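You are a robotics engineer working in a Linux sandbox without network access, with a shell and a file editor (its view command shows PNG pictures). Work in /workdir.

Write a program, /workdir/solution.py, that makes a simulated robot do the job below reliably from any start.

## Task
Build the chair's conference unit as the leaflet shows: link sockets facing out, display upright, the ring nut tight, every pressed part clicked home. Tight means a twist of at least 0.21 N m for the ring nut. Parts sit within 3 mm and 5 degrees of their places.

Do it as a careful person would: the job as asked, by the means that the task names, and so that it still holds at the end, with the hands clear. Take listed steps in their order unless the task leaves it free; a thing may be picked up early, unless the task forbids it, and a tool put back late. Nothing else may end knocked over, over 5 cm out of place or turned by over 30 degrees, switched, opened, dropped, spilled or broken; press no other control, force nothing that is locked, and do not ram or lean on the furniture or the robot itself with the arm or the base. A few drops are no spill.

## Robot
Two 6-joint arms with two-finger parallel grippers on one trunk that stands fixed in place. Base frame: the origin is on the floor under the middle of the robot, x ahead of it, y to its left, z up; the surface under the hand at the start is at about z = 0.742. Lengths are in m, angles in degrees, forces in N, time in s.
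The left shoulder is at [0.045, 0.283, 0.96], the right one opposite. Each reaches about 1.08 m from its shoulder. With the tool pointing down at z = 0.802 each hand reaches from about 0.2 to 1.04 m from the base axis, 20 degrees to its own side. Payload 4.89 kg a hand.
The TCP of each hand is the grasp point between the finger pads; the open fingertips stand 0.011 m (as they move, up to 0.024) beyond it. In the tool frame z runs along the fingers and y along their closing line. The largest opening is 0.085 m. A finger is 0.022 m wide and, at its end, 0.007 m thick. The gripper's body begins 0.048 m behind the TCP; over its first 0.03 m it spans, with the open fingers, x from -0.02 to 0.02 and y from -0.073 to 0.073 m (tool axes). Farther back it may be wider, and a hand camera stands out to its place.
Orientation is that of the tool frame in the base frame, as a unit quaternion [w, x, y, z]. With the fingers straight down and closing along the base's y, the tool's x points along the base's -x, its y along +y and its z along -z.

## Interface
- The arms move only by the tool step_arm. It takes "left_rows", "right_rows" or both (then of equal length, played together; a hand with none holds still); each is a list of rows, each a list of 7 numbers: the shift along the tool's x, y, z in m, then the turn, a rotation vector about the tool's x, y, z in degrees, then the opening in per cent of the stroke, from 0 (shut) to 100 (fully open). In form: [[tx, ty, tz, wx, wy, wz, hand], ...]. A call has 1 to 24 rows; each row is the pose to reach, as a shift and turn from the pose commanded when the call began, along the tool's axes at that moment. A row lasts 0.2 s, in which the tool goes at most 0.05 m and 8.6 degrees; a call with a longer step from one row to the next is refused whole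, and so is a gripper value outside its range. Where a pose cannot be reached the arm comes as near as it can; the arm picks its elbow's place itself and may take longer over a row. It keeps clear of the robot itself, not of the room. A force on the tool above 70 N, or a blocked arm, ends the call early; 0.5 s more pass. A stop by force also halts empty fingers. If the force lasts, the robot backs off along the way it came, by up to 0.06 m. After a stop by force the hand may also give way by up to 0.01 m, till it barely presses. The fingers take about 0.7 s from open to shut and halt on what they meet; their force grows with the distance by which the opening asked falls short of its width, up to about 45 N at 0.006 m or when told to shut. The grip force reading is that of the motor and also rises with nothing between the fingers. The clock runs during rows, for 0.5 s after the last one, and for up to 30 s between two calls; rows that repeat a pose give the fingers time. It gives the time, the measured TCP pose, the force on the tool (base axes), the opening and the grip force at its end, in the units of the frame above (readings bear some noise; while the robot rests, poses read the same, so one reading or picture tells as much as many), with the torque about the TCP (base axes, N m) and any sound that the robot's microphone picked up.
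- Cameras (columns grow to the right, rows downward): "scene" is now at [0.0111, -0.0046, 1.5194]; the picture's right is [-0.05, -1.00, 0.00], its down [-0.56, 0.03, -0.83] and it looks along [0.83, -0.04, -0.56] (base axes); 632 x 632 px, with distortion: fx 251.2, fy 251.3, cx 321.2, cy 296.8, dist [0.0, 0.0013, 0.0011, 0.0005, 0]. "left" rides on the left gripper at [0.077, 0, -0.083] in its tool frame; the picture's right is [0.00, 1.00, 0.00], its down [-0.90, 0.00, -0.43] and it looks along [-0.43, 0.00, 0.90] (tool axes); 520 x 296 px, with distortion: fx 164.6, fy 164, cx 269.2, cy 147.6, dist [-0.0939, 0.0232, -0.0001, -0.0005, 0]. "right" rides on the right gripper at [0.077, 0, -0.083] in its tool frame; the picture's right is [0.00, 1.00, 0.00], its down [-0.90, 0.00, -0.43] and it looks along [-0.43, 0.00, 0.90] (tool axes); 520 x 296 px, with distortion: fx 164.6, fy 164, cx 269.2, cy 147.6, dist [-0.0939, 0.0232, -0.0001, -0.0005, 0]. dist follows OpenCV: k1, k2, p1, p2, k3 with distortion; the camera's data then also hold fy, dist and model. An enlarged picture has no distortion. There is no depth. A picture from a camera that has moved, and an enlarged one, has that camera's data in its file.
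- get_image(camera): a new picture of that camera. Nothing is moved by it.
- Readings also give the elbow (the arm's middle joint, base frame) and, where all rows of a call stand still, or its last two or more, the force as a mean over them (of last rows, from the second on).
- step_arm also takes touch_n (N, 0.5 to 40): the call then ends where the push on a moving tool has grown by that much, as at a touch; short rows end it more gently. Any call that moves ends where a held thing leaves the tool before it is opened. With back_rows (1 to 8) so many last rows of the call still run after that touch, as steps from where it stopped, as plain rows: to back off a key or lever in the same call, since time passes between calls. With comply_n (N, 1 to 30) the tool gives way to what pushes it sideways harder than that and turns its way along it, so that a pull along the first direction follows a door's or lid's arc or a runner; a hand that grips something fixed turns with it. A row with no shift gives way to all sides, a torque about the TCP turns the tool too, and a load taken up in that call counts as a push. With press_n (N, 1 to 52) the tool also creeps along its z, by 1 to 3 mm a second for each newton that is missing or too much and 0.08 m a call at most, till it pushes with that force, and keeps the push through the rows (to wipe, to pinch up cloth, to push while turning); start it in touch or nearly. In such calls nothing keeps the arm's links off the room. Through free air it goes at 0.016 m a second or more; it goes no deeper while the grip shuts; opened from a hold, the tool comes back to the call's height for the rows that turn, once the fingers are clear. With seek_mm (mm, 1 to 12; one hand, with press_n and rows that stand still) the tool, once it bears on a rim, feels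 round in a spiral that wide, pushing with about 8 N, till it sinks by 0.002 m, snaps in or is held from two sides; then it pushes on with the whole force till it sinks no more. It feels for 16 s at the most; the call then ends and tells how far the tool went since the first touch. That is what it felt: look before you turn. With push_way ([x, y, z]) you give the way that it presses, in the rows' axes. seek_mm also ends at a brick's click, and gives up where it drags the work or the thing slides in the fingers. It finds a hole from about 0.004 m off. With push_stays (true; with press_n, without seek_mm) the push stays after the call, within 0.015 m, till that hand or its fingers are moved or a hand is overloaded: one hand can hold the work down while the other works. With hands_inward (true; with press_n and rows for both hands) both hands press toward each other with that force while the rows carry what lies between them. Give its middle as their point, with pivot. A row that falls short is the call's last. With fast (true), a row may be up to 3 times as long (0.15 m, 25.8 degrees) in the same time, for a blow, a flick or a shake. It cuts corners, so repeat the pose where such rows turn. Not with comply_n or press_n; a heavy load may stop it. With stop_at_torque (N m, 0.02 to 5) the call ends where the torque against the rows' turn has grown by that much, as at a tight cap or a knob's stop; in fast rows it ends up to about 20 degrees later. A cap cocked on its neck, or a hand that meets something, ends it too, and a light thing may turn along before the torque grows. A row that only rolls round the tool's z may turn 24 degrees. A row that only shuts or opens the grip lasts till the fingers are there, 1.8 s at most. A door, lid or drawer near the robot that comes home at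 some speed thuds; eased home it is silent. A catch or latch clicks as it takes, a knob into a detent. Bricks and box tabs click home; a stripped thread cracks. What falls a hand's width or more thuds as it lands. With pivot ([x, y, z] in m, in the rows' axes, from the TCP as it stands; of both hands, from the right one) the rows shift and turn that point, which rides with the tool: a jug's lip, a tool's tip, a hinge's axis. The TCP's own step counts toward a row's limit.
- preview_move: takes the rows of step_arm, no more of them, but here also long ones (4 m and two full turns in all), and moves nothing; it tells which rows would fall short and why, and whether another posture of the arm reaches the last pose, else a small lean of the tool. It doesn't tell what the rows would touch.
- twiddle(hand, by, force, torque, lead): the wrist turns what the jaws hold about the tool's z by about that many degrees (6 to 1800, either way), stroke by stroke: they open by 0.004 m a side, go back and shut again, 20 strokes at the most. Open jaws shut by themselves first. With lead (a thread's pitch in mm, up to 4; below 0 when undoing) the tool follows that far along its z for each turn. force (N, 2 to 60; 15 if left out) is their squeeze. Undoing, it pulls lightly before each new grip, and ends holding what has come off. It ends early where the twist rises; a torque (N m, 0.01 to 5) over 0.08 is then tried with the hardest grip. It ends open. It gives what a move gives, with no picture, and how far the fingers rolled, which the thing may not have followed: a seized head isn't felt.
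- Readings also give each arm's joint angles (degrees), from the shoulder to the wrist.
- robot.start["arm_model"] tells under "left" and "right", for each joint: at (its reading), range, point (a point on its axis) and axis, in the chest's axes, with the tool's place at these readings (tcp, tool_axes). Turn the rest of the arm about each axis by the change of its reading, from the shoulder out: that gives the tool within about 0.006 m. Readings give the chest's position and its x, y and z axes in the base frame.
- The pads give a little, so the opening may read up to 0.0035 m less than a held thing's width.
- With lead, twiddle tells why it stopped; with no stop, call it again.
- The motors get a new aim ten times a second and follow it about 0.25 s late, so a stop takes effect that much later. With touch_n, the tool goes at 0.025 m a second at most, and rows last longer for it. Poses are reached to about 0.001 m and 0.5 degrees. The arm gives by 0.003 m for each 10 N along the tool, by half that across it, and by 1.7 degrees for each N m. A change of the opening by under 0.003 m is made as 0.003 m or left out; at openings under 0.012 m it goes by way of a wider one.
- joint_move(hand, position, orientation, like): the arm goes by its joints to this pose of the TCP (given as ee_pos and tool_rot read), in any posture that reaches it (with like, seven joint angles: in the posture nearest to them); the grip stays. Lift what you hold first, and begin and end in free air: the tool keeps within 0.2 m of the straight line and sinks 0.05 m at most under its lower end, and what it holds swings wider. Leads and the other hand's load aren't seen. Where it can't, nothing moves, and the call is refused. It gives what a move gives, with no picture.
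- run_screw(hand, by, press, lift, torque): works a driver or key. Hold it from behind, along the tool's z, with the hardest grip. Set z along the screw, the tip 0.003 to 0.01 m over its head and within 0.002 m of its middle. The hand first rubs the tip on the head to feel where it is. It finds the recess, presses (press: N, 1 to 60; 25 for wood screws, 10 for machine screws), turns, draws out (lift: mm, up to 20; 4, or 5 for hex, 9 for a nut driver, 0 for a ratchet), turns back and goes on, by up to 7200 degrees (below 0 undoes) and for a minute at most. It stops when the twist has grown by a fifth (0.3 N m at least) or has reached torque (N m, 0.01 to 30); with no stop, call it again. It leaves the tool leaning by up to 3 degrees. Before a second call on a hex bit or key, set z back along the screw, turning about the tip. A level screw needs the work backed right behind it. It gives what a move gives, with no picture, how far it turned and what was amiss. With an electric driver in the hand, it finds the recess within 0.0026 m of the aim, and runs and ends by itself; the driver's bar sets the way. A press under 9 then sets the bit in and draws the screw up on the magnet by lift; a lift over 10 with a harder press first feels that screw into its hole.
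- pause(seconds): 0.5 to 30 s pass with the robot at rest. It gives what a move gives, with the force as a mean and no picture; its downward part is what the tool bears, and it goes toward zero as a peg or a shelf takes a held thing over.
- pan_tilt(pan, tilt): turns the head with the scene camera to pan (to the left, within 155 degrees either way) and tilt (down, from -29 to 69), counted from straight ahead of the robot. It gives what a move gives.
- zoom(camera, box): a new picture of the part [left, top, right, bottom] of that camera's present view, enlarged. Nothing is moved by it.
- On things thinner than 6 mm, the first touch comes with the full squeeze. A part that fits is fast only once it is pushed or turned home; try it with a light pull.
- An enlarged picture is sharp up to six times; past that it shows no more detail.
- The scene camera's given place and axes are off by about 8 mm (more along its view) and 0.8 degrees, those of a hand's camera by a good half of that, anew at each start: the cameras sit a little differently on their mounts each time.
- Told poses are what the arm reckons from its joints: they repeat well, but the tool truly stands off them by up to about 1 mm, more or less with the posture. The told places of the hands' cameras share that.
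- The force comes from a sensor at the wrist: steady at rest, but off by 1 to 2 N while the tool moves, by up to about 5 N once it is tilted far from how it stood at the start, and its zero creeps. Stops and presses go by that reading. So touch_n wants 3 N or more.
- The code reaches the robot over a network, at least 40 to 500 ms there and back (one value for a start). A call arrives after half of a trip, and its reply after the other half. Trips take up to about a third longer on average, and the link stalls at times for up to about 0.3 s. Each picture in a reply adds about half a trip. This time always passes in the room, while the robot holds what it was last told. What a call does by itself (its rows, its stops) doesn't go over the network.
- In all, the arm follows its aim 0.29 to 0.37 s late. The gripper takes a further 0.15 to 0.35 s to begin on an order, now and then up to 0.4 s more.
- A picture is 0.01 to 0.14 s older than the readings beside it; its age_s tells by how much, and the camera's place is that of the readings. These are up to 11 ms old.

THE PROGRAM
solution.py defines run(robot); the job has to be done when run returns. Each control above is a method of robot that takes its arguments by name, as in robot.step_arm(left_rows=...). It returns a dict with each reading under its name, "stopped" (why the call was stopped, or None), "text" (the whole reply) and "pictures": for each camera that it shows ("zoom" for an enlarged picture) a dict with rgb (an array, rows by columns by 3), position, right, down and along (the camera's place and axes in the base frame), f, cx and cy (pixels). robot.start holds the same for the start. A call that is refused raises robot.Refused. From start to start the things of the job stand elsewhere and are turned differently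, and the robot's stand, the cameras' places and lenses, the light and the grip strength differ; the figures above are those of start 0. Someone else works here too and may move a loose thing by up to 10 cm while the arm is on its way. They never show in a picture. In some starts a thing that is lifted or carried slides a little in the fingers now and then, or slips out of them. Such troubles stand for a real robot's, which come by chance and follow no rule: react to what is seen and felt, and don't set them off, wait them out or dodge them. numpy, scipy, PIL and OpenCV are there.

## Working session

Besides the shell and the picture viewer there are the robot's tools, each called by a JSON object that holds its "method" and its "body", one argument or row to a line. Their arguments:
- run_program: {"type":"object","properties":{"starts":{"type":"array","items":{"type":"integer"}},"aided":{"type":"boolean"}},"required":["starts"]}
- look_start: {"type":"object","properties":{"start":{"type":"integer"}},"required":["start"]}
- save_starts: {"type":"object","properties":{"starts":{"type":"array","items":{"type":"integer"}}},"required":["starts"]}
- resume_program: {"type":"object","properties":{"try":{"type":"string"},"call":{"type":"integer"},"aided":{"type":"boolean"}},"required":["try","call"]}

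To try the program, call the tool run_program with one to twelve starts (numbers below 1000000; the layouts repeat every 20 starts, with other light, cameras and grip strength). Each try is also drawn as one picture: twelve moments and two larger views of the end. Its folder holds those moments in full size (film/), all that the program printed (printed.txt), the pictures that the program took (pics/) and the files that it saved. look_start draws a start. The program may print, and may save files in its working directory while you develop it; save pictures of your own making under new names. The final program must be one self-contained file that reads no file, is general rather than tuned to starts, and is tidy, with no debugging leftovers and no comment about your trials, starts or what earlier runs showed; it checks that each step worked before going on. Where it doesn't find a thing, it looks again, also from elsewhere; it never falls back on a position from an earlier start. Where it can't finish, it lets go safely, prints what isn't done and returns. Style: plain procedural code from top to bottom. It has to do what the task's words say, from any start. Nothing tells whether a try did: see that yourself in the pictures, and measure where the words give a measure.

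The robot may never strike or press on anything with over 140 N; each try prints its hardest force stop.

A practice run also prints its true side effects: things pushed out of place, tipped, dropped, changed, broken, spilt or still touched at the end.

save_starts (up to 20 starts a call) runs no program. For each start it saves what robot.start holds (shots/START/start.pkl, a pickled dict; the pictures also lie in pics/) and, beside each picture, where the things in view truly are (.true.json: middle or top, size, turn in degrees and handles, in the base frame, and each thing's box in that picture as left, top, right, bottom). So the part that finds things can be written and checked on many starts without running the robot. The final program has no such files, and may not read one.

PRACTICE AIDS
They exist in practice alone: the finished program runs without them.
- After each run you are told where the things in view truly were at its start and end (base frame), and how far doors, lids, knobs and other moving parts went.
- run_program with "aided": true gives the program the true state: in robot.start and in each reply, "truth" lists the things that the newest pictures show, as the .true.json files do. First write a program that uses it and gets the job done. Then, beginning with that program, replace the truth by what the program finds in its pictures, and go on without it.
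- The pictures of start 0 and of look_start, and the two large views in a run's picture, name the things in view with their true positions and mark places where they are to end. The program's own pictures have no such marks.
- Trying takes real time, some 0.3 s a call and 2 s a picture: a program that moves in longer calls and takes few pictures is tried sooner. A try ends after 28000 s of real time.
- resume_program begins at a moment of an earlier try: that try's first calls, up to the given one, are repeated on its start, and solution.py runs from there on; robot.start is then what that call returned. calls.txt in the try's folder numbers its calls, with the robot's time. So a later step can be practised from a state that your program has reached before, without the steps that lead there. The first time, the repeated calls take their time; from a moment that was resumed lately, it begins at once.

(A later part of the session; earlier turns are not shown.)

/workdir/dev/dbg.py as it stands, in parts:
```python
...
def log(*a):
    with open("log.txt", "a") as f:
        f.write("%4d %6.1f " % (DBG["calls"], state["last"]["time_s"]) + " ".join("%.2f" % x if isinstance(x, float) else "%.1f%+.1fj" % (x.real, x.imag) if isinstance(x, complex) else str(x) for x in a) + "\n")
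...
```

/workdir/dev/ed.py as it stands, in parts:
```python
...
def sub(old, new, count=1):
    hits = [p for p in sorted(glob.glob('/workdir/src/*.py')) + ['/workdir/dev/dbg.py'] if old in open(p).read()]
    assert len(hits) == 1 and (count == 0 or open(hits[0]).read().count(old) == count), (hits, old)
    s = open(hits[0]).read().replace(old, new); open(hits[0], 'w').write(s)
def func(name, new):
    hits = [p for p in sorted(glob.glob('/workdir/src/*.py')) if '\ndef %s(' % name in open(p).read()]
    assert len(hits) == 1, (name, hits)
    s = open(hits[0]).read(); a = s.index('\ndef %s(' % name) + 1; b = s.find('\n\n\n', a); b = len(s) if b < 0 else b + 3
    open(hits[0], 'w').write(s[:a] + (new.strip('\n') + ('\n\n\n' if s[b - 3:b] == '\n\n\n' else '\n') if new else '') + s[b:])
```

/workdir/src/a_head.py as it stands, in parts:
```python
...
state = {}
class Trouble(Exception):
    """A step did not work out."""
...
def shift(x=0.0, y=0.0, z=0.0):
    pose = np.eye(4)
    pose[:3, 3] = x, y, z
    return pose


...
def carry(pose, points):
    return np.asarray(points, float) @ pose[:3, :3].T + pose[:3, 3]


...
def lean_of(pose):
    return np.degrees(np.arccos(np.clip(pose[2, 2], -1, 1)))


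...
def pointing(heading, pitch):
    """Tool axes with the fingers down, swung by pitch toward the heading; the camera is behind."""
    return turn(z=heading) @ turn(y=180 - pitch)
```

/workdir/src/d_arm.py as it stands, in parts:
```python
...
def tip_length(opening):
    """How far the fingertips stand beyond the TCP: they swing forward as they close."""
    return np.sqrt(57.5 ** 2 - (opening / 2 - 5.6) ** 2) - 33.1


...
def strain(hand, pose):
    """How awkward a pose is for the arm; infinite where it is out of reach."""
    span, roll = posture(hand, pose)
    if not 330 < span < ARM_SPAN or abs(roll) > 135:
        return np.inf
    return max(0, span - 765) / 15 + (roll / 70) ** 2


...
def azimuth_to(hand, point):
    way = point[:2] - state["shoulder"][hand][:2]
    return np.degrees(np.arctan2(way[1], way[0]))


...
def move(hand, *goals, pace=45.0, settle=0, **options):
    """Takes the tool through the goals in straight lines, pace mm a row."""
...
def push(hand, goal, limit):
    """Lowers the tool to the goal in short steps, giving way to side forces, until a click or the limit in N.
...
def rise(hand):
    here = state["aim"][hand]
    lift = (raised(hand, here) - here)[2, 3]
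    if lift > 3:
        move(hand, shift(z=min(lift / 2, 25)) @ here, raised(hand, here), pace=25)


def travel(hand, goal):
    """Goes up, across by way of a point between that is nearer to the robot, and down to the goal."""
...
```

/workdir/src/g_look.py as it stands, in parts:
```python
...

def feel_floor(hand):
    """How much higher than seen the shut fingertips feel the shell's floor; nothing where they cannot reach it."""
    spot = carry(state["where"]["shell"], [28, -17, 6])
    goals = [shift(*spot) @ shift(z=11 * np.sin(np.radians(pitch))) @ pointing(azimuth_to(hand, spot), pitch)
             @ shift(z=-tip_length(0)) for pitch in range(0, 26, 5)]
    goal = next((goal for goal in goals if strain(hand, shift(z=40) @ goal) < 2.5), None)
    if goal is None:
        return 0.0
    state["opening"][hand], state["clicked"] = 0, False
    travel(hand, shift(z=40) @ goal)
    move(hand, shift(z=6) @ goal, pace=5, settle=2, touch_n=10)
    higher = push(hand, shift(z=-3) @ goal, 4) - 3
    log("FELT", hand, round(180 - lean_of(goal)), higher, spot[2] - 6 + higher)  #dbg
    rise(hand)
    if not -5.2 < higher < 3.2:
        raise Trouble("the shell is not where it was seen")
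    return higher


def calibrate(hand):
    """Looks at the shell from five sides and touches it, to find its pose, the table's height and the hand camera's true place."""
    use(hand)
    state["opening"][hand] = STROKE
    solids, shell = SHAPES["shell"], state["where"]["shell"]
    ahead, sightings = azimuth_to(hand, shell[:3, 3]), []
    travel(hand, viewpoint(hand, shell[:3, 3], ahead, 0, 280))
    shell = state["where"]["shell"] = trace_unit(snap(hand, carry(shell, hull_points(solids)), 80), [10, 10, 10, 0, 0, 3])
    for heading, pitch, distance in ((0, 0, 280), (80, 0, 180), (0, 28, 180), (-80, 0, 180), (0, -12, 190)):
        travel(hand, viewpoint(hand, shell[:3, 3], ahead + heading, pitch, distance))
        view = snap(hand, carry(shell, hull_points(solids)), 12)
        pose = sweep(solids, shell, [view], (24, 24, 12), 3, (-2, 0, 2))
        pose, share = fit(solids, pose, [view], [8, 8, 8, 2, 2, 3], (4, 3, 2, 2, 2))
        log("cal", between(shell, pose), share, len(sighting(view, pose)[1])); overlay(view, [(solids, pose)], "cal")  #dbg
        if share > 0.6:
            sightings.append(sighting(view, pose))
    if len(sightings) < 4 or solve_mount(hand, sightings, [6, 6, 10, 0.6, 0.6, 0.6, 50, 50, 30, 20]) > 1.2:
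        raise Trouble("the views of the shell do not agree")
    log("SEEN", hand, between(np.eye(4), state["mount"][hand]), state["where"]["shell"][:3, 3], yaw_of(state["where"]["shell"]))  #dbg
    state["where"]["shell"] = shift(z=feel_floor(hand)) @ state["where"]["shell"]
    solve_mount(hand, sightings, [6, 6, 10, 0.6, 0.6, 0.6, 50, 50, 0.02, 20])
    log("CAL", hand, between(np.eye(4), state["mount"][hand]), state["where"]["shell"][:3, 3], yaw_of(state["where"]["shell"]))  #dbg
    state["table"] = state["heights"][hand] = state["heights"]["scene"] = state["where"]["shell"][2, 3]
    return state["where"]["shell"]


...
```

```bash
cd /workdir && cat src/c_model.py src/f_find.py
```

```text
# ---------------------------------------------------------------- outlines of solids

SIGHT_STEPS = np.r_[0.3:3:0.4, 3:20:1.0, 20:90:2.0]


def outside(solid, points):
    """Signed distance from a solid's side wall, at each point's height."""
    x, y, wide, deep, corner = (np.interp(points[..., 2], solid["z"], column) if np.ptp(column) else column[0]
                                for column in solid["shapes"].T)
    dx = np.abs(points[..., 0] - x) - wide / 2 + corner
    dy = np.abs(points[..., 1] - y) - deep / 2 + corner
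    return np.hypot(np.maximum(dx, 0), np.maximum(dy, 0)) + np.minimum(np.maximum(dx, dy), 0) - corner


def depth_in(solid, points):
    """How deep points lie inside a solid; below zero it is about their distance from it."""
    z = points[..., 2]
    depth = np.minimum(-outside(solid, points), np.minimum(solid["z"][-1] - z, z - solid["z"][0]))
    for hole in solid["holes"]:
        depth = np.minimum(depth, np.maximum(outside(hole, points), np.maximum(hole["z"][0] - z, z - hole["z"][-1]) - 1))
    return depth


def border(z, shape, angles):
    """The points of a shape's border at which it faces in the given directions."""
    x, y, wide, deep, corner = shape
    way = np.c_[np.cos(angles), np.sin(angles)]
    return np.c_[[x, y] + np.sign(way) * [wide / 2 - corner, deep / 2 - corner] + corner * way, np.full(len(way), z)]


def rim(z, shape):
    """Points and tangents along a shape's border."""
    x, y, wide, deep, corner = shape
    if max(wide, deep) < 2 * corner + 0.01:
        angles = np.linspace(0, 2 * np.pi, int(np.clip(1.5 * wide, 20, 60)), endpoint=False)
        return np.c_[border(z, shape, angles), -np.sin(angles), np.cos(angles), 0 * angles]
    found = []
    for nx, ny in ((1, 0), (0, 1), (-1, 0), (0, -1)):
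        half = (deep if nx else wide) / 2 - corner - 0.7
        for along in np.linspace(-half, half, int(np.clip(3 * np.sqrt(abs(half)), 4, 30))):
            found.append([x + nx * wide / 2 - ny * along, y + ny * deep / 2 + nx * along, z, -ny, nx, 0])
    return np.array(found)


def flanks(solid, camera):
    """Points and tangents on the lines where a solid's side wall turns away from the camera."""
    angles = np.radians(np.arange(1, 360, 2))
    about = np.c_[-np.sin(angles), np.cos(angles), 0 * angles]
    borders = [border(z, shape, angles) for z, shape in zip(solid["z"], solid["shapes"])]
    found, below = [], None
    for lower, upper, shown in zip(borders, borders[1:], solid["shown"]):
        facing = (np.cross(about, upper - lower) * (camera - lower)).sum(axis=1) > 0
        for i in np.flatnonzero(facing != np.roll(facing, 1)):
            length = np.linalg.norm(upper[i] - lower[i])
            way = (upper[i] - lower[i]) / length
            found += [[*(lower[i] + along * way), *way] for along in np.arange(1.5, length - 1, max(2, length / 30))]
        if below is not None and not shown:
            found += list(np.c_[lower, about][facing != below][2::5])
        below = facing
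    return np.array(found).reshape(-1, 6)


def edges(solids, camera):
    """Points and tangents on the edges of the solids, hidden or not."""
    found = []
    for solid in solids:
        lines = np.vstack([flanks(solid, camera)] + [rim(z, shape) for piece in (solid, *solid["holes"]) for z, shape, shown
                                                  in zip(piece["z"], piece["shapes"], piece["shown"]) if shown])
        found.append(lines[depth_in(solid, lines[:, :3]) > -0.3])
    return np.vstack(found)


def in_sight(solids, points, camera):
    """Which points the camera sees past the solids, all in the solids' frame."""
    rays = camera - points
    rays /= np.linalg.norm(rays, axis=1, keepdims=True)
    seen = np.ones(len(points), bool)
    crossings = (np.array([solid["bounds"] for solid in solids])[:, :, None] - points) / (rays + 1e-9)
    enters = np.maximum(np.minimum(crossings[:, 0], crossings[:, 1]).max(axis=2), SIGHT_STEPS[0])
    leaves = np.maximum(crossings[:, 0], crossings[:, 1]).min(axis=2)
    for k in np.flatnonzero((enters < leaves).any(axis=1)):
        i, j = np.nonzero((enters[k, :, None] <= SIGHT_STEPS) & (SIGHT_STEPS < leaves[k, :, None]) & seen[:, None])
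        seen[i[depth_in(solids[k], points[i] + SIGHT_STEPS[j, None] * rays[i]) > 0.04]] = False
    return seen


def hull_points(solids):
    angles = np.radians(np.arange(7.5, 360, 15))
    return np.vstack([border(z, shape, angles) for solid in solids for z, shape in zip(solid["z"], solid["shapes"])])


def middle_of(solids):
    corners = np.vstack([solid["bounds"] for solid in solids])
    return (corners.min(axis=0) + corners.max(axis=0)) / 2


def size_of(name):
    return np.ptp(np.vstack([solid["bounds"] for solid in SHAPES[kind(name)]]), axis=0).max()


def spun(solids, pose, angles):
    """The pose, turned about the solids' middle by a rotation vector in the base's axes."""
    middle = carry(pose, middle_of(solids))
    return shift(*middle) @ turn(*angles) @ shift(*-middle) @ pose


def grounded(name, pose):
    """The pose, raised or lowered until the part rests on the table."""
    points = np.vstack([hull_points(SHAPES[kind(name)]), np.zeros(3)])
    return shift(z=state["table"] - carry(pose, points)[:, 2].min()) @ pose


def laid_at(name, pose, place):
    """The pose, shifted so that the part rests on the table with its middle over the place."""
    return grounded(name, shift(*(place[:2] - carry(pose, middle_of(SHAPES[kind(name)]))[:2])) @ pose)


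def levelled(name, pose):
    """The nearest pose in which a part lies still on the table."""
    up = max((pose[:3, :3] @ rest[2, :3] for rest in [resting(name)] + tumbles(name)), key=lambda way: way[2])
    angle = np.arccos(min(up[2], 1))
    return grounded(name, spun(SHAPES[kind(name)], pose, np.degrees(np.cross(up, UP) / np.sinc(angle / np.pi))))


def perched(name, pose):
    """Whether a part lies on, or leans against, another thing."""
    return np.linalg.norm(between(levelled(name, pose), pose)) > 4


def moved(solids, x, y, z):
    return [dict(solid, z=solid["z"] + z, shapes=solid["shapes"] + [x, y, 0, 0, 0], bounds=solid["bounds"] + [x, y, z],
                 holes=moved(solid["holes"], x, y, z)) for solid in solids]


# ---------------------------------------------------------------- finding things on the mat

MAT = np.array([140, 175, 205], np.float32)
# Ranges of hue, saturation and value, in a picture that is balanced so that the mat has its colour above.
COLOURS = {
    "mat": ((195, 222), (0.2, 0.6), (45, 250)),
    "red": ((-20, 11), (0.35, 1), (70, 400)),
    "orange": ((12, 40), (0.2, 1), (90, 400)),
    "yellow": ((42, 80), (0.2, 1), (90, 400)),
    "green": ((100, 160), (0.2, 1), (50, 400)),
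    "blue": ((213, 235), (0.6, 1), (130, 400)),
    "cyan": ((180, 214), (0.22, 1), (170, 400)),
    "slate": ((219, 245), (0.12, 0.5), (60, 170)),
    "black": ((-60, 300), (0, 1), (0, 48)),
    "dark": ((-60, 300), (0, 0.3), (0, 105)),
    "dim": ((-60, 300), (0, 0.6), (0, 150)),
    "dull": ((-60, 300), (0, 0.25), (0, 150)),
    "grey": ((-60, 300), (0, 0.21), (70, 215)),
    "steel": ((-60, 300), (0, 0.2), (40, 400)),
    "metal": ((-60, 300), (0, 0.18), (80, 400)),
    "pale": ((-60, 300), (0, 0.18), (140, 400)),
    "cream": ((-60, 300), (0, 0.28), (140, 400)),
    "white": ((-60, 300), (0, 0.18), (205, 400)),
}
# What each thing looks like: colours along shapes at given heights.
LOOKS = {
    "shell": [("dull", 20, box(0, -82, 185, 22)), ("pale", 6, box(12, -6, 68, 22))],
    "cover": [("grey", 12, box(0, 0, 186, 116)), ("mat", 4, disc(-58, 16, 16)), ("mat", 4, box(40, 4, 50, 14)),
              ("pale", 17, box(64, -41, 24, 0))],
    "leaflet": [("dark", 20, box(152, -19, 70, 0)), ("pale", 12, box(-45, -23, 280, 0)), ("pale", 30, box(-195, -13, 20, 0)),
                ("mat", 0, box(0, -42, 400, 0))],
    "board": [("green", 2, box(0, -15, 91, 41)), ("pale", 4.5, box(26, -22, 14, 8)), ("cream", 11, box(0, 14, 30, 0))],
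    "gooseneck": [("red", 10, box(95, 0, 6, 6)), ("dark", 10, box(0, 0, 160, 0)), ("dark", 10, box(-102, 0, 24, 10))],
    "display": [("dull", 14, box(0, -5, 68, 24)), ("cyan", 14, box(0, 14, 56, 0)), ("dim", 14, box(0, 19.3, 30, 0))],
    "driver": [("dark", 29, disc(0, 0, 35)), ("metal", 26, disc(0, 0, 4))],
    "grille": [("slate", 14, disc(0, 0, 8)), ("dim", 14, disc(0, 0, 38))],
    "foam": [("black", 28, disc(0, 0, 16)), ("black", 12, disc(0, 0, 16))],
    "red key": [("red", 12, box(0, 0, 38, 12))],
    "blue key": [("blue", 12, box(0, 0, 19, 13))],
    "orange key": [("orange", 10, disc(0, 0, 10))],
    "yellow key": [("yellow", 10, disc(0, 0, 10))],
    "green key": [("green", 10, disc(0, 0, 10))],
    "socket": [("yellow", 20, box(0, 13.5, 15, 0)), ("steel", 20, box(0, 0, 15, 15))],
    "ballast": [("steel", 22, box(0, 0, 41, 19)), ("steel", 22, box(0, 0, 30, 0))],
    "knob": [("white", 15, disc(0, 0, 4)), ("white", 15, disc(0, 0, 13))],
    "nut": [("steel", 10, disc(0, 0, 24))],
}


def coloured(view, colour):
    """The pixels of a picture that have the colour and are not hidden."""
    if "hsv" not in view:
        hue, saturation, value = cv2.split(cv2.cvtColor(view["smooth"], cv2.COLOR_RGB2HSV))
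        bluish = view["smooth"][(np.abs(hue - 205) < 25) & (saturation > 0.12) & (value > 0.8 * np.median(value))]
        view["hsv"] = cv2.cvtColor(view["smooth"] * (MAT / np.median(bluish, axis=0) if len(bluish) else 1), cv2.COLOR_RGB2HSV)
        view["hsv"][..., 0] = (view["hsv"][..., 0] + 60) % 360 - 60
    if colour not in view:
        view[colour] = cv2.inRange(view["hsv"], *np.array(COLOURS[colour], float).T.copy()) // 255
    return view[colour] & view["open"]


def likeness(view, name, spots, yaw):
    """Between 0 and 1, how well the colours fit the thing's lying at each spot, with the mat around it."""
    def shows(mask, which, points):
        offsets = (points @ (eye(view).T @ turn(z=yaw))[:3, :3].T).astype(np.float32)
        x, y, z = (seen[which, k, None] + offsets[:, k] for k in range(3))
        u = np.clip(x / z * view["f"] + float(view["centre"][0] + 0.5), 0, mask.shape[1] - 1).astype(np.int32)
        v = np.clip(y / z * view["f"] + float(view["centre"][1] + 0.5), 0, mask.shape[0] - 1).astype(np.int32)
        return mask.take(v * mask.shape[1] + u)

    seen = local(eye(view), spots).astype(np.float32)
    score = np.ones(len(spots))
    for colour, z, shape in LOOKS[kind(name)]:
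        points = rim(z, shape)[:, :3]
        which = np.flatnonzero(score > 0.15)
        score[which] *= 0.1 + 0.9 * shows(coloured(view, colour), which, points[::len(points) // 14]).mean(axis=1)
    if name != "leaflet":
        corners = carry(resting(name), hull_points(SHAPES[kind(name)]))
        low, high = corners.min(axis=0), corners.max(axis=0)
        size = (high - low)[:2] + 8 + 0.05 * (high - low).max()
        ring = rim(0, box(*(low + high)[:2] / 2, *size, size[0] / 2 if name in ROUND else 0))[::2, :3]
        free = 2 * coloured(view, "mat") + (1 - view["open"])
        which = np.flatnonzero(score > 0.15)
        score[which] *= np.maximum(shows(free, which, ring), shows(free, which, ring + high[2] * UP)).mean(axis=1) ** 2 / 4
    return np.where(score > 0.15, score, 0)


def settle_on_table(name, pose, views, span, step, yaws):
    """Refines the pose of a thing on the table by its edges; also gives the share of them that were found."""
    solids, turns = SHAPES[kind(name)], name not in ROUND or abs(pose[2, 2]) < 0.9
    pose = sweep(solids, pose, views, (span, span, 0), step, yaws if turns else (0,))
    return fit(solids, pose, views, [4, 4, 0, 0, 0, 5 * turns], (3, 2, 2) if views[0]["camera"] == "scene" else (6, 4, 3, 2, 2))


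def mat_area(view):
    """The pixels within the mat's outline."""
    outlines, _ = cv2.findContours(cv2.erode(coloured(view, "mat"), np.ones((3, 3))), cv2.RETR_EXTERNAL, cv2.CHAIN_APPROX_SIMPLE)
    area = np.zeros_like(view["open"])
    if outlines:
        cv2.fillConvexPoly(area, cv2.convexHull(max(outlines, key=cv2.contourArea)), 1)
    return area


def busy_spots(view):
    """Points of the table, 2 mm apart, that lie within the mat's outline and do not show the bare mat."""
    busy = mat_area(view)
    spots = np.stack(np.meshgrid(np.arange(300, 1300, 2), np.arange(-900, 1000, 2), state["table"]), axis=-1).reshape(-1, 3)
    spots = spots[pixel_values(busy, project(view, spots + 40 * UP)) > 0]
    busy &= cv2.dilate(cv2.erode(view["open"] - coloured(view, "mat"), np.ones((2, 2))), np.ones((17, 17)))
    return spots[pixel_values(busy, project(view, spots + 10 * UP)) > 0]


def find(view, name, spots):
    """The likeliest pose of a thing at one of the spots, or None where nothing looks like it."""
    corners = carry(resting(name), hull_points(SHAPES[kind(name)]))
    radius = np.hypot(*corners.T[:2]).max()
    spots = spots[pixel_values(view["open"], project(view, spots + 0.8 * min(corners[:, 2].max(), 25) * UP)) > 0]
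    coarse = 8 if np.ptp(corners[:, 1]) > 100 else 4 if radius > 50 else 2
    spots = spots[(spots[:, :2] % coarse == 0).all(axis=1) & (within_reach(spots) | (name == "leaflet"))]
    spacing = np.clip(350 / radius, 3, 12)
    yaws = [-90] if name in ROUND else np.arange(-180, 0 if name in TWO_WAY else 180, spacing)
    scores = np.array([likeness(view, name, spots, yaw) for yaw in yaws], np.float32)
    best, best_merit = None, 0.15 if name in ("shell", "leaflet") else 0.28
    for _ in range(20):
        if scores.max(initial=0) <= best_merit:
            break
        i, j = np.unravel_index(scores.argmax(), scores.shape)
        turns = np.arange(-90, 90, 6) if name in TWO_WAY else spacing * np.arange(-1.5, 1.6, 0.5)
        pose = upright(*spots[j, :2], yaws[i]) @ resting(name)
        if name in ("shell", "cover"):
            pose = sweep(SHAPES[name], pose, [view], (30, 30, 0), 3, np.arange(-15, 16, 2.5))
        pose, share = settle_on_table(name, pose, [view], coarse + 3, 1.2, turns)
        state.setdefault("dbg", []).append((name, round(float(scores[i, j]), 2), round(share, 2)))  #dbg
        if scores[i, j] * share ** 2 > best_merit:
            best, best_merit = pose, scores[i, j] * share ** 2
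        scores[:, np.linalg.norm(spots - spots[j], axis=1) < min(radius, 25)] = 0
    return best


def find_all(view, names):
    """Poses of those of the named things that the picture shows; each one found hides its place from the later ones."""
    spots, found = busy_spots(view), {}
    for name in sorted(names, key=lambda name: list(LOOKS).index(kind(name))):
        pose = find(view, name, spots)
        if pose is not None:
            found[name] = pose
            for solid in SHAPES[kind(name)]:
                hide(view, carry(pose, hull_points([solid])))
    return found
```

```bash
cd /workdir && grep -hE "FELT|CAL" runs/033_*/log.txt | awk '{print $3,$4,$5,$6,$7}' | grep FELT; ls runs | tail -40; cat dev/mk.sh; cat dev/x7.py
```

```text
FELT left 0 0.28 741.97
FELT right 0 -0.79 742.57
FELT left 0 -0.95 740.47
FELT right 10 -0.49 742.23
FELT left 0 -1.03 741.37
FELT right 5 -0.29 741.71
FELT left 0 -0.65 741.47
FELT right 0 -0.36 741.17
FELT left 0 -0.92 741.27
FELT left 0 -1.13 741.37
FELT left 5 0.84 742.21
FELT right 5 -0.76 742.81
FELT left 5 -1.46 741.21
FELT right 0 -0.99 742.47
FELT left 5 0.32 741.91
FELT right 0 -0.74 741.37
FELT left 0 -0.57 742.27
FELT right 25 -2.78 740.69
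FELT left 0 -0.74 741.87
FELT right 15 -1.55 741.45
026_start6639
026_start7003
026_start8116
026_start9410
027_start121
027_start127
027_start132
027_start135
027_start137
027_start138
027_start152
027_start158
028_start132
029_start132
030_start132
031_start204
031_start208
031_start211
031_start212
031_start214
031_start219
031_start226
031_start233
031_start239
031_start248
032_start135
032_start138
032_start204
032_start219
032_start6639
033_start300
033_start302
033_start303
033_start305
033_start307
033_start309
033_start310
033_start316
033_start318
033_start324
#!/bin/bash
# mk.sh [extra files]: debug build;  mk.sh final: clean build
cd /workdir
if [ "$1" = final ]; then cat src/[a-z]_*.py | grep -v '#dbg$' > solution.py
else cat src/[a-z]_*.py dev/dbg.py "$@" > solution.py; fi
python3 -m py_compile solution.py && wc -l solution.py && (python3 -m pyflakes solution.py 2>/dev/null | head -20)

def remember_unit():
    print("".join(l[12:] for l in open("log.txt") if "FELT" in l or "TROUBLE" in l), end="")
    raise SystemError
_run = run
def run(robot):
    with suppress(SystemError): _run(robot)
```

```bash
cd /workdir && cp -r src old/src_033 && cat dev/ed.py && python3 - <<'EOF'
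exec(open('dev/ed.py').read())
func('feel_floor', '''def feel_table(hand):
    """The table's height, as the shut fingertips feel it on the shell's floor; out of their reach, as the other hand has found it."""
    shell = state["where"]["shell"]
    spot = carry(shell, [28, -17, 6])
    goals = [shift(*spot) @ shift(z=11 * np.sin(np.radians(pitch))) @ pointing(azimuth_to(hand, spot), pitch)
             @ shift(z=-tip_length(0)) for pitch in range(0, 26, 5)]
    goal = next((goal for goal in goals if strain(hand, shift(z=40) @ goal) < 2.5), None)
    if goal is None:
        return state["heights"].get("scene", shell[2, 3])
    state["opening"][hand], state["clicked"] = 0, False
    travel(hand, shift(z=40) @ goal)
    move(hand, shift(z=6) @ goal, pace=5, settle=2, touch_n=10)
    higher = push(hand, shift(z=-3) @ goal, 4) - 3
    log("FELT", hand, round(180 - lean_of(goal)), higher, spot[2] - 6 + higher)  #dbg
    rise(hand)
    if not -5.2 < higher < 3.2:
        raise Trouble("the shell is not where it was seen")
    return shell[2, 3] + higher
''')
sub('''    state["where"]["shell"] = shift(z=feel_floor(hand)) @ state["where"]["shell"]
''','''    state["where"]["shell"][2, 3] = feel_table(hand)
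''')
EOF
grep -n "feel_" src/*; bash dev/mk.sh; grep -hE "SEEN" runs/03[23]_*/log.txt | sed 's/.*SEEN//' | awk '{print $1, $(NF-2), $(NF-1)}' | tr '\n' ';'
```

```text
import glob
def sub(old, new, count=1):
    hits = [p for p in sorted(glob.glob('/workdir/src/*.py')) + ['/workdir/dev/dbg.py'] if old in open(p).read()]
    assert len(hits) == 1 and (count == 0 or open(hits[0]).read().count(old) == count), (hits, old)
    s = open(hits[0]).read().replace(old, new); open(hits[0], 'w').write(s)
def func(name, new):
    hits = [p for p in sorted(glob.glob('/workdir/src/*.py')) if '\ndef %s(' % name in open(p).read()]
    assert len(hits) == 1, (name, hits)
    s = open(hits[0]).read(); a = s.index('\ndef %s(' % name) + 1; b = s.find('\n\n\n', a); b = len(s) if b < 0 else b + 3
    open(hits[0], 'w').write(s[:a] + (new.strip('\n') + ('\n\n\n' if s[b - 3:b] == '\n\n\n' else '\n') if new else '') + s[b:])
src/g_look.py:94:def feel_table(hand):
src/g_look.py:133:    state["where"]["shell"][2, 3] = feel_table(hand)
1929 solution.py
left 155.76 740.92];left 171.42 741.29];right 171.51 741.38];left 231.73 743.25];right 231.26 742.77];left 166.34 742.26];right 741.7 ];left 12.73 741.23];right 743.5 ];left 12.86 741.97];right 12.99 742.56];left 741.7 ];right 20.61 743.37];left 134.46 741.42];right 134.6 742.72];left 58.84 742.41];right 58.75 741.99];left 94.15 742.13];right 95.22 741.53];left 742.2 ];left 742.5 ];right 380.02 746.18];left 25.03 741.37];right 25.89 743.57];left -32.83 742.66];right -33.79 743.46];left -27.69 741.59];right -28.01 742.12];left 232.48 742.84];right 232.42 743.46];left 144.17 742.61];right 743. ];
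```

```bash
cd /workdir && grep -nE "INSPECT|TROUBLE|TAKE|lies|SLIP" runs/033_start307/log.txt | cut -c1-220 | head -90; ls runs/033_start307 | grep -E "v_0(50|71)"
```

```text
22:  59  100.5 TROUBLE the views of the shell do not agree
50: 125  215.7 TAKE driver left 5 25 25 6.57
75: 159  271.6 TAKE ballast left 108 10 10 0.86
90: 187  333.1 lies [(0, 741, 0.93, 164), (0, 741, 0.93, 164), (90, 754, 0.39, -43), (90, 754, 0.37, -52)]
91: 187  333.1 INSPECT ballast [690.     0.   752.38] [689.1   -0.86 752.44] 0.22 0.93 []
92: 187  333.1 TAKE ballast left 0 0 0 0.02
108: 212  373.5 TAKE socket 1 left 1 5 5 2.18
124: 243  433.8 lies [(0, 742, 0.82, 96), (180, 762, 0.67, 42), (180, 762, 0.65, 40), (0, 742, 0.59, 26)]
125: 243  433.8 INSPECT socket 1 [660.    75.   751.53] [660.12  75.02 752.02] 0.21 0.82 []
126: 243  433.8 TAKE socket 1 left 2 10 10 1.02
141: 268  473.6 TAKE socket 2 left 4 20 20 9.16
157: 299  533.8 lies [(0, 742, 0.83, 95), (180, 762, 0.72, 57), (180, 762, 0.63, 35), (90, 752, 0.57, 19)]
158: 299  533.8 INSPECT socket 2 [675.    -0.   751.53] [673.08   1.5  752.  ] 0.34 0.83 []
159: 299  533.8 TAKE socket 2 left 5 25 25 3.36
174: 324  573.6 TAKE board left 1 5 5 1.40
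177: 328  584.9 TROUBLE the board is not rightly in the fingers
183: 348  614.6 lies [(0, 742, 0.92, 592), (0, 741, 0.29, -295)]
184: 348  614.6 INSPECT board [623.93 536.55 754.83] [625.94 536.65 750.51] 0.03 0.92 []
185: 348  614.6 TAKE board left 0 0 0 0.05
201: 372  652.4 TAKE display left 0 0 0 0.62
218: 402  713.8 lies [(0, 742, 0.93, 250), (0, 742, 0.85, 203), (180, 755, 0.84, 96), (180, 755, 0.84, 96)]
219: 402  713.8 INSPECT display [690.    30.   748.39] [692.6   30.11 748.69] 0.13 0.93 []
220: 402  713.8 TAKE display left 1 5 5 0.16
236: 425  759.0 TAKE cover left 4 20 20 9.58
239: 429  771.3 TROUBLE the cover is not rightly in the fingers
244: 448  801.0 lies [(0, 742, 0.93, 635), (0, 741, 0.42, -120)]
245: 448  801.0 INSPECT cover [774.17 632.79 758.93] [775.98 631.29 754.61] 0.21 0.93 []
246: 448  801.0 TAKE cover left 0 0 0 1.19
262: 472  840.5 TAKE grille left 0 0 0 0.01
278: 505  928.0 lies [(0, 746, 0.59, 54), (0, 746, 0.59, 54), (180, 761, 0.49, -10), (180, 761, 0.49, -10)]
279: 505  928.0 INSPECT grille [705.   -75.   748.53] [704.32 -74.98 753.64] 0.10 0.59 []
280: 505  928.0 TAKE grille left 1 5 5 2.13
309: 537  985.7 SLIP [826.5 437.  818.1] stopped in row 2 (left hand): the held thing left the tool; the commanded pose is now the measured one 0.00
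310: 537  985.7 TROUBLE the left arm was stopped: stopped in row 2 (left hand): the held thing left the tool; the commanded pose is now the measured one
316: 558 1020.6 lies [(90, 768, 0.15, -216), (90, 768, 0.15, -223), (180, 756, 0.12, -235), (180, 756, 0.12, -235)]
317: 558 1020.6 INSPECT grille [825.8  162.04 749.61] [826.9  165.94 768.48] 90.00 0.15 []
319: 564 1054.0 lies [(0, 779, 0.98, 177), (0, 779, 0.97, 174), (0, 779, 0.97, 172), (0, 779, 0.96, 168)]
320: 564 1054.0 INSPECT grille [826.3  437.45 784.64] [826.   437.95 786.46] 0.20 0.98 []
321: 566 1077.0 TAKE nut left 0 0 0 0.02
337: 597 1142.3 lies [(0, 742, 0.87, 123), (0, 742, 0.87, 123), (90, 756, 0.23, -72), (90, 756, 0.22, -84)]
338: 597 1142.3 INSPECT nut [810.    90.   746.38] [810.75  89.94 746.8 ] 0.12 0.87 []
339: 597 1142.3 TAKE nut left 1 5 5 0.13
371: 687 1331.1 TAKE knob left 0 0 0 0.00
386: 719 1418.2 lies [(0, 746, 0.55, 8), (0, 746, 0.55, 8), (90, 756, 0.39, -15), (90, 756, 0.38, -30)]
387: 719 1418.2 INSPECT knob [690.   -75.   748.88] [688.09 -73.98 753.73] 0.08 0.55 []
388: 719 1418.2 TAKE knob left 1 5 5 2.13
455: 781 1510.9 TROUBLE the knob does not go into its seat
476: 823 1573.7 lies [(0, 746, 0.51, 2), (0, 746, 0.5, 0), (90, 756, 0.4, -13), (90, 756, 0.4, -25)]
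477: 823 1573.7 INSPECT knob [692.   -73.82 753.68] [688.97 -76.04 753.78] 0.09 0.51 []
478: 823 1573.7 TAKE knob left 2 10 10 2.50
537: 884 1665.4 TAKE red key left 0 0 0 0.38
552: 914 1723.6 lies [(0, 742, 0.87, 123), (0, 742, 0.87, 123), (180, 753, 0.47, -11), (180, 753, 0.47, -11)]
553: 914 1723.6 INSPECT red key [690.    -0.   747.38] [689.12   0.19 747.91] 0.11 0.87 []
554: 914 1723.6 TAKE red key left 1 5 5 0.16
568: 935 1760.7 TAKE blue key left 0 0 0 0.17
584: 966 1818.6 lies [(0, 742, 0.91, 107), (0, 742, 0.91, 107), (180, 753, 0.49, -4), (180, 753, 0.49, -4)]
585: 966 1818.6 INSPECT blue key [675.    -0.   747.38] [674.55   0.1  748.01] 0.09 0.91 []
586: 966 1818.6 TAKE blue key left 1 5 5 0.13
600: 987 1853.0 TAKE orange key left 0 0 0 0.01
615:1019 1928.3 lies [(0, 746, 0.44, -12), (0, 746, 0.44, -13), (90, 755, 0.37, -25), (180, 758, 0.34, -43)]
616:1019 1928.3 INSPECT orange key [ 705.   -135.    747.38] [ 703.6  -134.45  752.16] 0.11 0.44 []
619:1030 1948.9 lies [(0, 746, 0.48, -3), (0, 746, 0.47, -6), (90, 755, 0.34, -27), (90, 754, 0.33, -38)]
620:1030 1948.9 INSPECT orange key [ 706.37 -133.57  756.12] [ 703.32 -134.55  752.22] 0.08 0.48 []
624:1043 1981.2 lies [(0, 746, 0.22, -56), (90, 755, 0.2, -62), (0, 746, 0.19, -63), (90, 755, 0.14, -82)]
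625:1043 1981.2 INSPECT orange key [696.05 -74.08 750.15] [677.32 -87.24 752.18] 0.00 0.22 []
630:1058 2018.3 lies [(0, 746, 0.54, 9), (0, 746, 0.5, 0), (90, 755, 0.37, -30), (90, 754, 0.32, -32)]
631:1058 2018.3 INSPECT orange key [ 708.1  -133.67  750.31] [ 703.19 -134.37  752.18] 0.09 0.54 []
632:1058 2018.3 TAKE orange key left 1 5 5 2.13
645:1080 2059.9 TAKE yellow key left 0 0 0 1.31
661:1113 2136.6 lies [(0, 746, 0.46, -8), (0, 746, 0.46, -9), (180, 758, 0.37, -33), (90, 755, 0.32, -36)]
662:1113 2136.6 INSPECT yellow key [ 705.   -135.    747.38] [ 703.26 -134.92  752.23] 0.11 0.46 []
665:1124 2157.4 lies [(0, 746, 0.48, -4), (0, 746, 0.47, -5), (90, 755, 0.39, -23), (180, 758, 0.41, -24)]
666:1124 2157.4 INSPECT yellow key [ 706.69 -133.23  754.47] [ 703.3  -134.5   752.21] 0.10 0.48 []
670:1137 2189.6 lies [(0, 746, 0.21, -59), (0, 746, 0.2, -59), (90, 755, 0.16, -70), (90, 755, 0.13, -73)]
671:1137 2189.6 INSPECT yellow key [696.05 -74.08 750.15] [678.43 -87.09 752.18] 0.00 0.21 []
676:1152 2226.6 lies [(0, 746, 0.52, 4), (0, 746, 0.49, -1), (180, 758, 0.39, -30), (90, 755, 0.32, -32)]
677:1152 2226.6 INSPECT yellow key [ 708.01 -134.03  751.06] [ 703.03 -134.42  752.12] 0.09 0.52 []
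678:1152 2226.6 TAKE yellow key left 1 5 5 2.81
690:1174 2269.7 TAKE green key left 0 0 0 1.21
705:1206 2344.9 lies [(0, 746, 0.51, 2), (0, 746, 0.49, -2), (90, 755, 0.37, -25), (180, 758, 0.37, -35)]
706:1206 2344.9 INSPECT green key [ 705.   -135.    747.38] [ 702.97 -134.5   752.22] 0.01 0.51 []
707:1206 2344.9 TAKE green key left 1 5 5 2.76
743:1244 2406.7 TROUBLE the green key has slid in the fingers
764:1286 2470.8 lies [(0, 746, 0.5, 0), (0, 746, 0.47, -6), (90, 755, 0.36, -28), (90, 754, 0.32, -40)]
765:1286 2470.8 INSPECT green key [ 704.57 -131.26  752.18] [ 701.52 -133.13  752.18] 0.07 0.50 []
768:1297 2491.6 lies [(0, 746, 0.51, 3), (0, 746, 0.49, -2), (90, 755, 0.32, -35), (180, 758, 0.35, -40)]
769:1297 2491.6 INSPECT green key [ 705.12 -131.95  754.64] [ 701.44 -133.46  752.28] 0.04 0.51 []
770:1297 2491.6 TAKE green key left 2 10 10 3.15
784:1320 2536.9 TAKE gooseneck left 0 50 50 27.97
800:1350 2591.2 lies [(90, 752, 0.93, 287), (90, 752, 0.64, 101)]
v_0505_ins0grille.pkl
v_0505_ins1grille.pkl
v_0505_ins2grille.pkl
v_0505_liegrille.pkl
v_0719_ins0knob.pkl
v_0719_ins1knob.pkl
v_0719_ins2knob.pkl
v_0719_lieknob.pkl
```

{"method": "run_program", "body": {
  "starts": [307,407,317]
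}}

```text
start 307: the program ran to its end; ended at 862 s after 526 calls; force stops 0; side effects: none; picture: runs/034_start307/film.png
truly, at the start (base frame, m): unit shell middle [0.825, 0.383, 0.768], turned -82.0 degrees; steel ballast middle [0.931, 0.219, 0.753], turned -44.0 degrees; main board middle [0.627, 0.536, 0.751], turned -49.0 degrees; link socket block middle [0.988, 0.169, 0.752], turned -68.0 degrees; link socket block middle [0.897, 0.112, 0.752], turned -110.0 degrees; loudspeaker driver middle [0.957, -0.007, 0.757], turned -78.0 degrees; top cover middle [0.776, 0.63, 0.753], turned -73.0 degrees; display module middle [0.529, 0.654, 0.749], turned -99.0 degrees; ring nut middle [0.858, 0.205, 0.747], turned -63.0 degrees; speaker grille middle [0.827, 0.131, 0.749], turned -74.0 degrees; green vote key middle [0.8, 0.198, 0.748], turned -46.0 degrees; yellow vote key middle [0.739, 0.099, 0.748], turned -65.0 degrees; orange vote key middle [0.727, 0.18, 0.748], turned -88.0 degrees; blue priority key middle [0.803, -0.007, 0.748], turned -79.0 degrees; red talk key middle [0.763, -0.016, 0.748], turned -74.0 degrees; volume knob middle [0.833, 0.038, 0.75], turned -54.0 degrees
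truly, at the end (base frame, m): unit shell middle [0.824, 0.383, 0.768], turned -83.0 degrees; steel ballast middle [0.796, 0.43, 0.759], turned -82.0 degrees; main board middle [0.829, 0.344, 0.764], turned -82.0 degrees; link socket block middle [0.896, 0.36, 0.758], turned -82.0 degrees; loudspeaker driver middle [0.849, 0.445, 0.763], turned -24.0 degrees; top cover middle [0.84, 0.386, 0.782], turned -83.0 degrees; display module middle [0.85, 0.346, 0.774], turned -82.0 degrees; ring nut middle [0.894, 0.318, 0.789], turned -62.0 degrees; speaker grille middle [0.849, 0.445, 0.787], turned -51.0 degrees; yellow vote key middle [0.793, 0.432, 0.79], turned 18.0 degrees; orange vote key middle [0.797, 0.404, 0.791], turned -65.0 degrees; blue priority key middle [0.802, 0.366, 0.79], turned -83.0 degrees; red talk key middle [0.808, 0.317, 0.791], turned -82.0 degrees; volume knob middle [0.885, 0.4, 0.792], turned -30.0 degrees; short gooseneck middle [0.894, 0.318, 0.914], turned -172.0 degrees; foam windshield middle [0.894, 0.318, 1.037], turned -52.0 degrees
The conference unit is built.
t=862 calls=526 cpu=22

start 407: the program ran to its end; ended at 985 s after 621 calls; force stops 0; side effects: none; picture: runs/034_start407/film.png
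truly, at the start (base frame, m): unit shell middle [0.825, 0.383, 0.768], turned -82.0 degrees; steel ballast middle [0.931, 0.219, 0.753], turned -44.0 degrees; main board middle [0.627, 0.536, 0.751], turned -49.0 degrees; link socket block middle [0.988, 0.168, 0.752], turned -68.0 degrees; link socket block middle [0.897, 0.112, 0.752], turned -110.0 degrees; loudspeaker driver middle [0.957, -0.007, 0.757], turned -78.0 degrees; top cover middle [0.777, 0.629, 0.753], turned -73.0 degrees; display module middle [0.529, 0.654, 0.749], turned -99.0 degrees; ring nut middle [0.858, 0.205, 0.747], turned -63.0 degrees; speaker grille middle [0.827, 0.131, 0.749], turned -74.0 degrees; yellow vote key middle [0.739, 0.099, 0.748], turned -65.0 degrees; orange vote key middle [0.727, 0.18, 0.748], turned -88.0 degrees; blue priority key middle [0.803, -0.007, 0.748], turned -79.0 degrees; red talk key middle [0.763, -0.016, 0.748], turned -74.0 degrees; volume knob middle [0.833, 0.038, 0.75], turned -54.0 degrees; short gooseneck middle [0.619, 0.311, 0.751], turned 110.0 degrees
truly, at the end (base frame, m): unit shell middle [0.824, 0.383, 0.768], turned -83.0 degrees; steel ballast middle [0.796, 0.43, 0.759], turned -83.0 degrees; main board middle [0.829, 0.343, 0.764], turned -83.0 degrees; link socket block middle [0.891, 0.397, 0.758], turned -84.0 degrees; loudspeaker driver middle [0.849, 0.444, 0.763], turned -26.0 degrees; top cover middle [0.84, 0.385, 0.782], turned -83.0 degrees; display module middle [0.85, 0.345, 0.774], turned -83.0 degrees; ring nut middle [0.894, 0.317, 0.789], turned -61.0 degrees; speaker grille middle [0.849, 0.444, 0.787], turned -51.0 degrees; yellow vote key middle [0.793, 0.431, 0.79], turned 17.0 degrees; orange vote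 key middle [0.796, 0.403, 0.791], turned -65.0 degrees; blue priority key middle [0.801, 0.366, 0.79], turned -83.0 degrees; red talk key middle [0.807, 0.316, 0.79], turned -83.0 degrees; volume knob middle [0.885, 0.398, 0.792], turned -30.0 degrees; short gooseneck middle [0.894, 0.317, 0.914], turned -173.0 degrees; foam windshield middle [0.894, 0.317, 1.037], turned -52.0 degrees
Trouble: the views of the shell do not agree
Trouble: the left arm fell short
SLIP None [955.2  99.5 779.6]
The conference unit is built.
t=985 calls=621 cpu=42

start 317: the program ran to its end; ended at 1032 s after 606 calls; force stops 0; side effects: none; picture: runs/034_start317/film.png
truly, at the start (base frame, m): unit shell middle [0.747, 0.385, 0.768], turned -79.0 degrees; steel ballast middle [0.898, 0.201, 0.753], turned -88.0 degrees; main board middle [0.64, 0.544, 0.751], turned -80.0 degrees; link socket block middle [1.007, 0.152, 0.752], turned -62.0 degrees; link socket block middle [0.93, 0.126, 0.752], turned -111.0 degrees; loudspeaker driver middle [0.974, -0.002, 0.757], turned -83.0 degrees; top cover middle [0.746, 0.672, 0.753], turned -70.0 degrees; display module middle [0.514, 0.651, 0.749], turned -80.0 degrees; ring nut middle [0.76, 0.245, 0.747], turned -51.0 degrees; speaker grille middle [0.831, 0.181, 0.749], turned -54.0 degrees; green vote key middle [0.658, 0.243, 0.748], turned -74.0 degrees; yellow vote key middle [0.699, 0.12, 0.748], turned -61.0 degrees; orange vote key middle [0.708, 0.196, 0.748], turned -80.0 degrees; blue priority key middle [0.816, 0.106, 0.748], turned -67.0 degrees; red talk key middle [0.723, -0.053, 0.748], turned -71.0 degrees; volume knob middle [0.887, 0.031, 0.75], turned -75.0 degrees
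truly, at the end (base frame, m): unit shell middle [0.747, 0.385, 0.768], turned -79.0 degrees; steel ballast middle [0.716, 0.43, 0.759], turned -79.0 degrees; main board middle [0.754, 0.346, 0.764], turned -79.0 degrees; top cover middle [0.763, 0.388, 0.782], turned -79.0 degrees; display module middle [0.775, 0.35, 0.774], turned -79.0 degrees; ring nut middle [0.821, 0.324, 0.789], turned -2.0 degrees; speaker grille middle [0.767, 0.448, 0.787], turned -27.0 degrees; green vote key middle [0.707, 0.459, 0.79], turned -3.0 degrees; yellow vote key middle [0.713, 0.431, 0.791], turned 25.0 degrees; orange vote key middle [0.718, 0.404, 0.791], turned -54.0 degrees; blue priority key middle [0.725, 0.367, 0.791], turned -79.0 degrees; red talk key middle [0.735, 0.317, 0.79], turned -79.0 degrees; volume knob middle [0.806, 0.405, 0.792], turned -49.0 degrees; short gooseneck middle [0.821, 0.324, 0.914], turned 176.0 degrees; foam windshield middle [0.821, 0.324, 1.037], turned 167.0 degrees
Trouble: the blue key has slid in the fingers
SLIP foam [ 820.6  303.6 1107.1]
Trouble: the left arm was stopped: stopped in row 7 (left hand): the held thing left the tool; the commanded 
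The conference unit is built.
t=1032 calls=606 cpu=42
```

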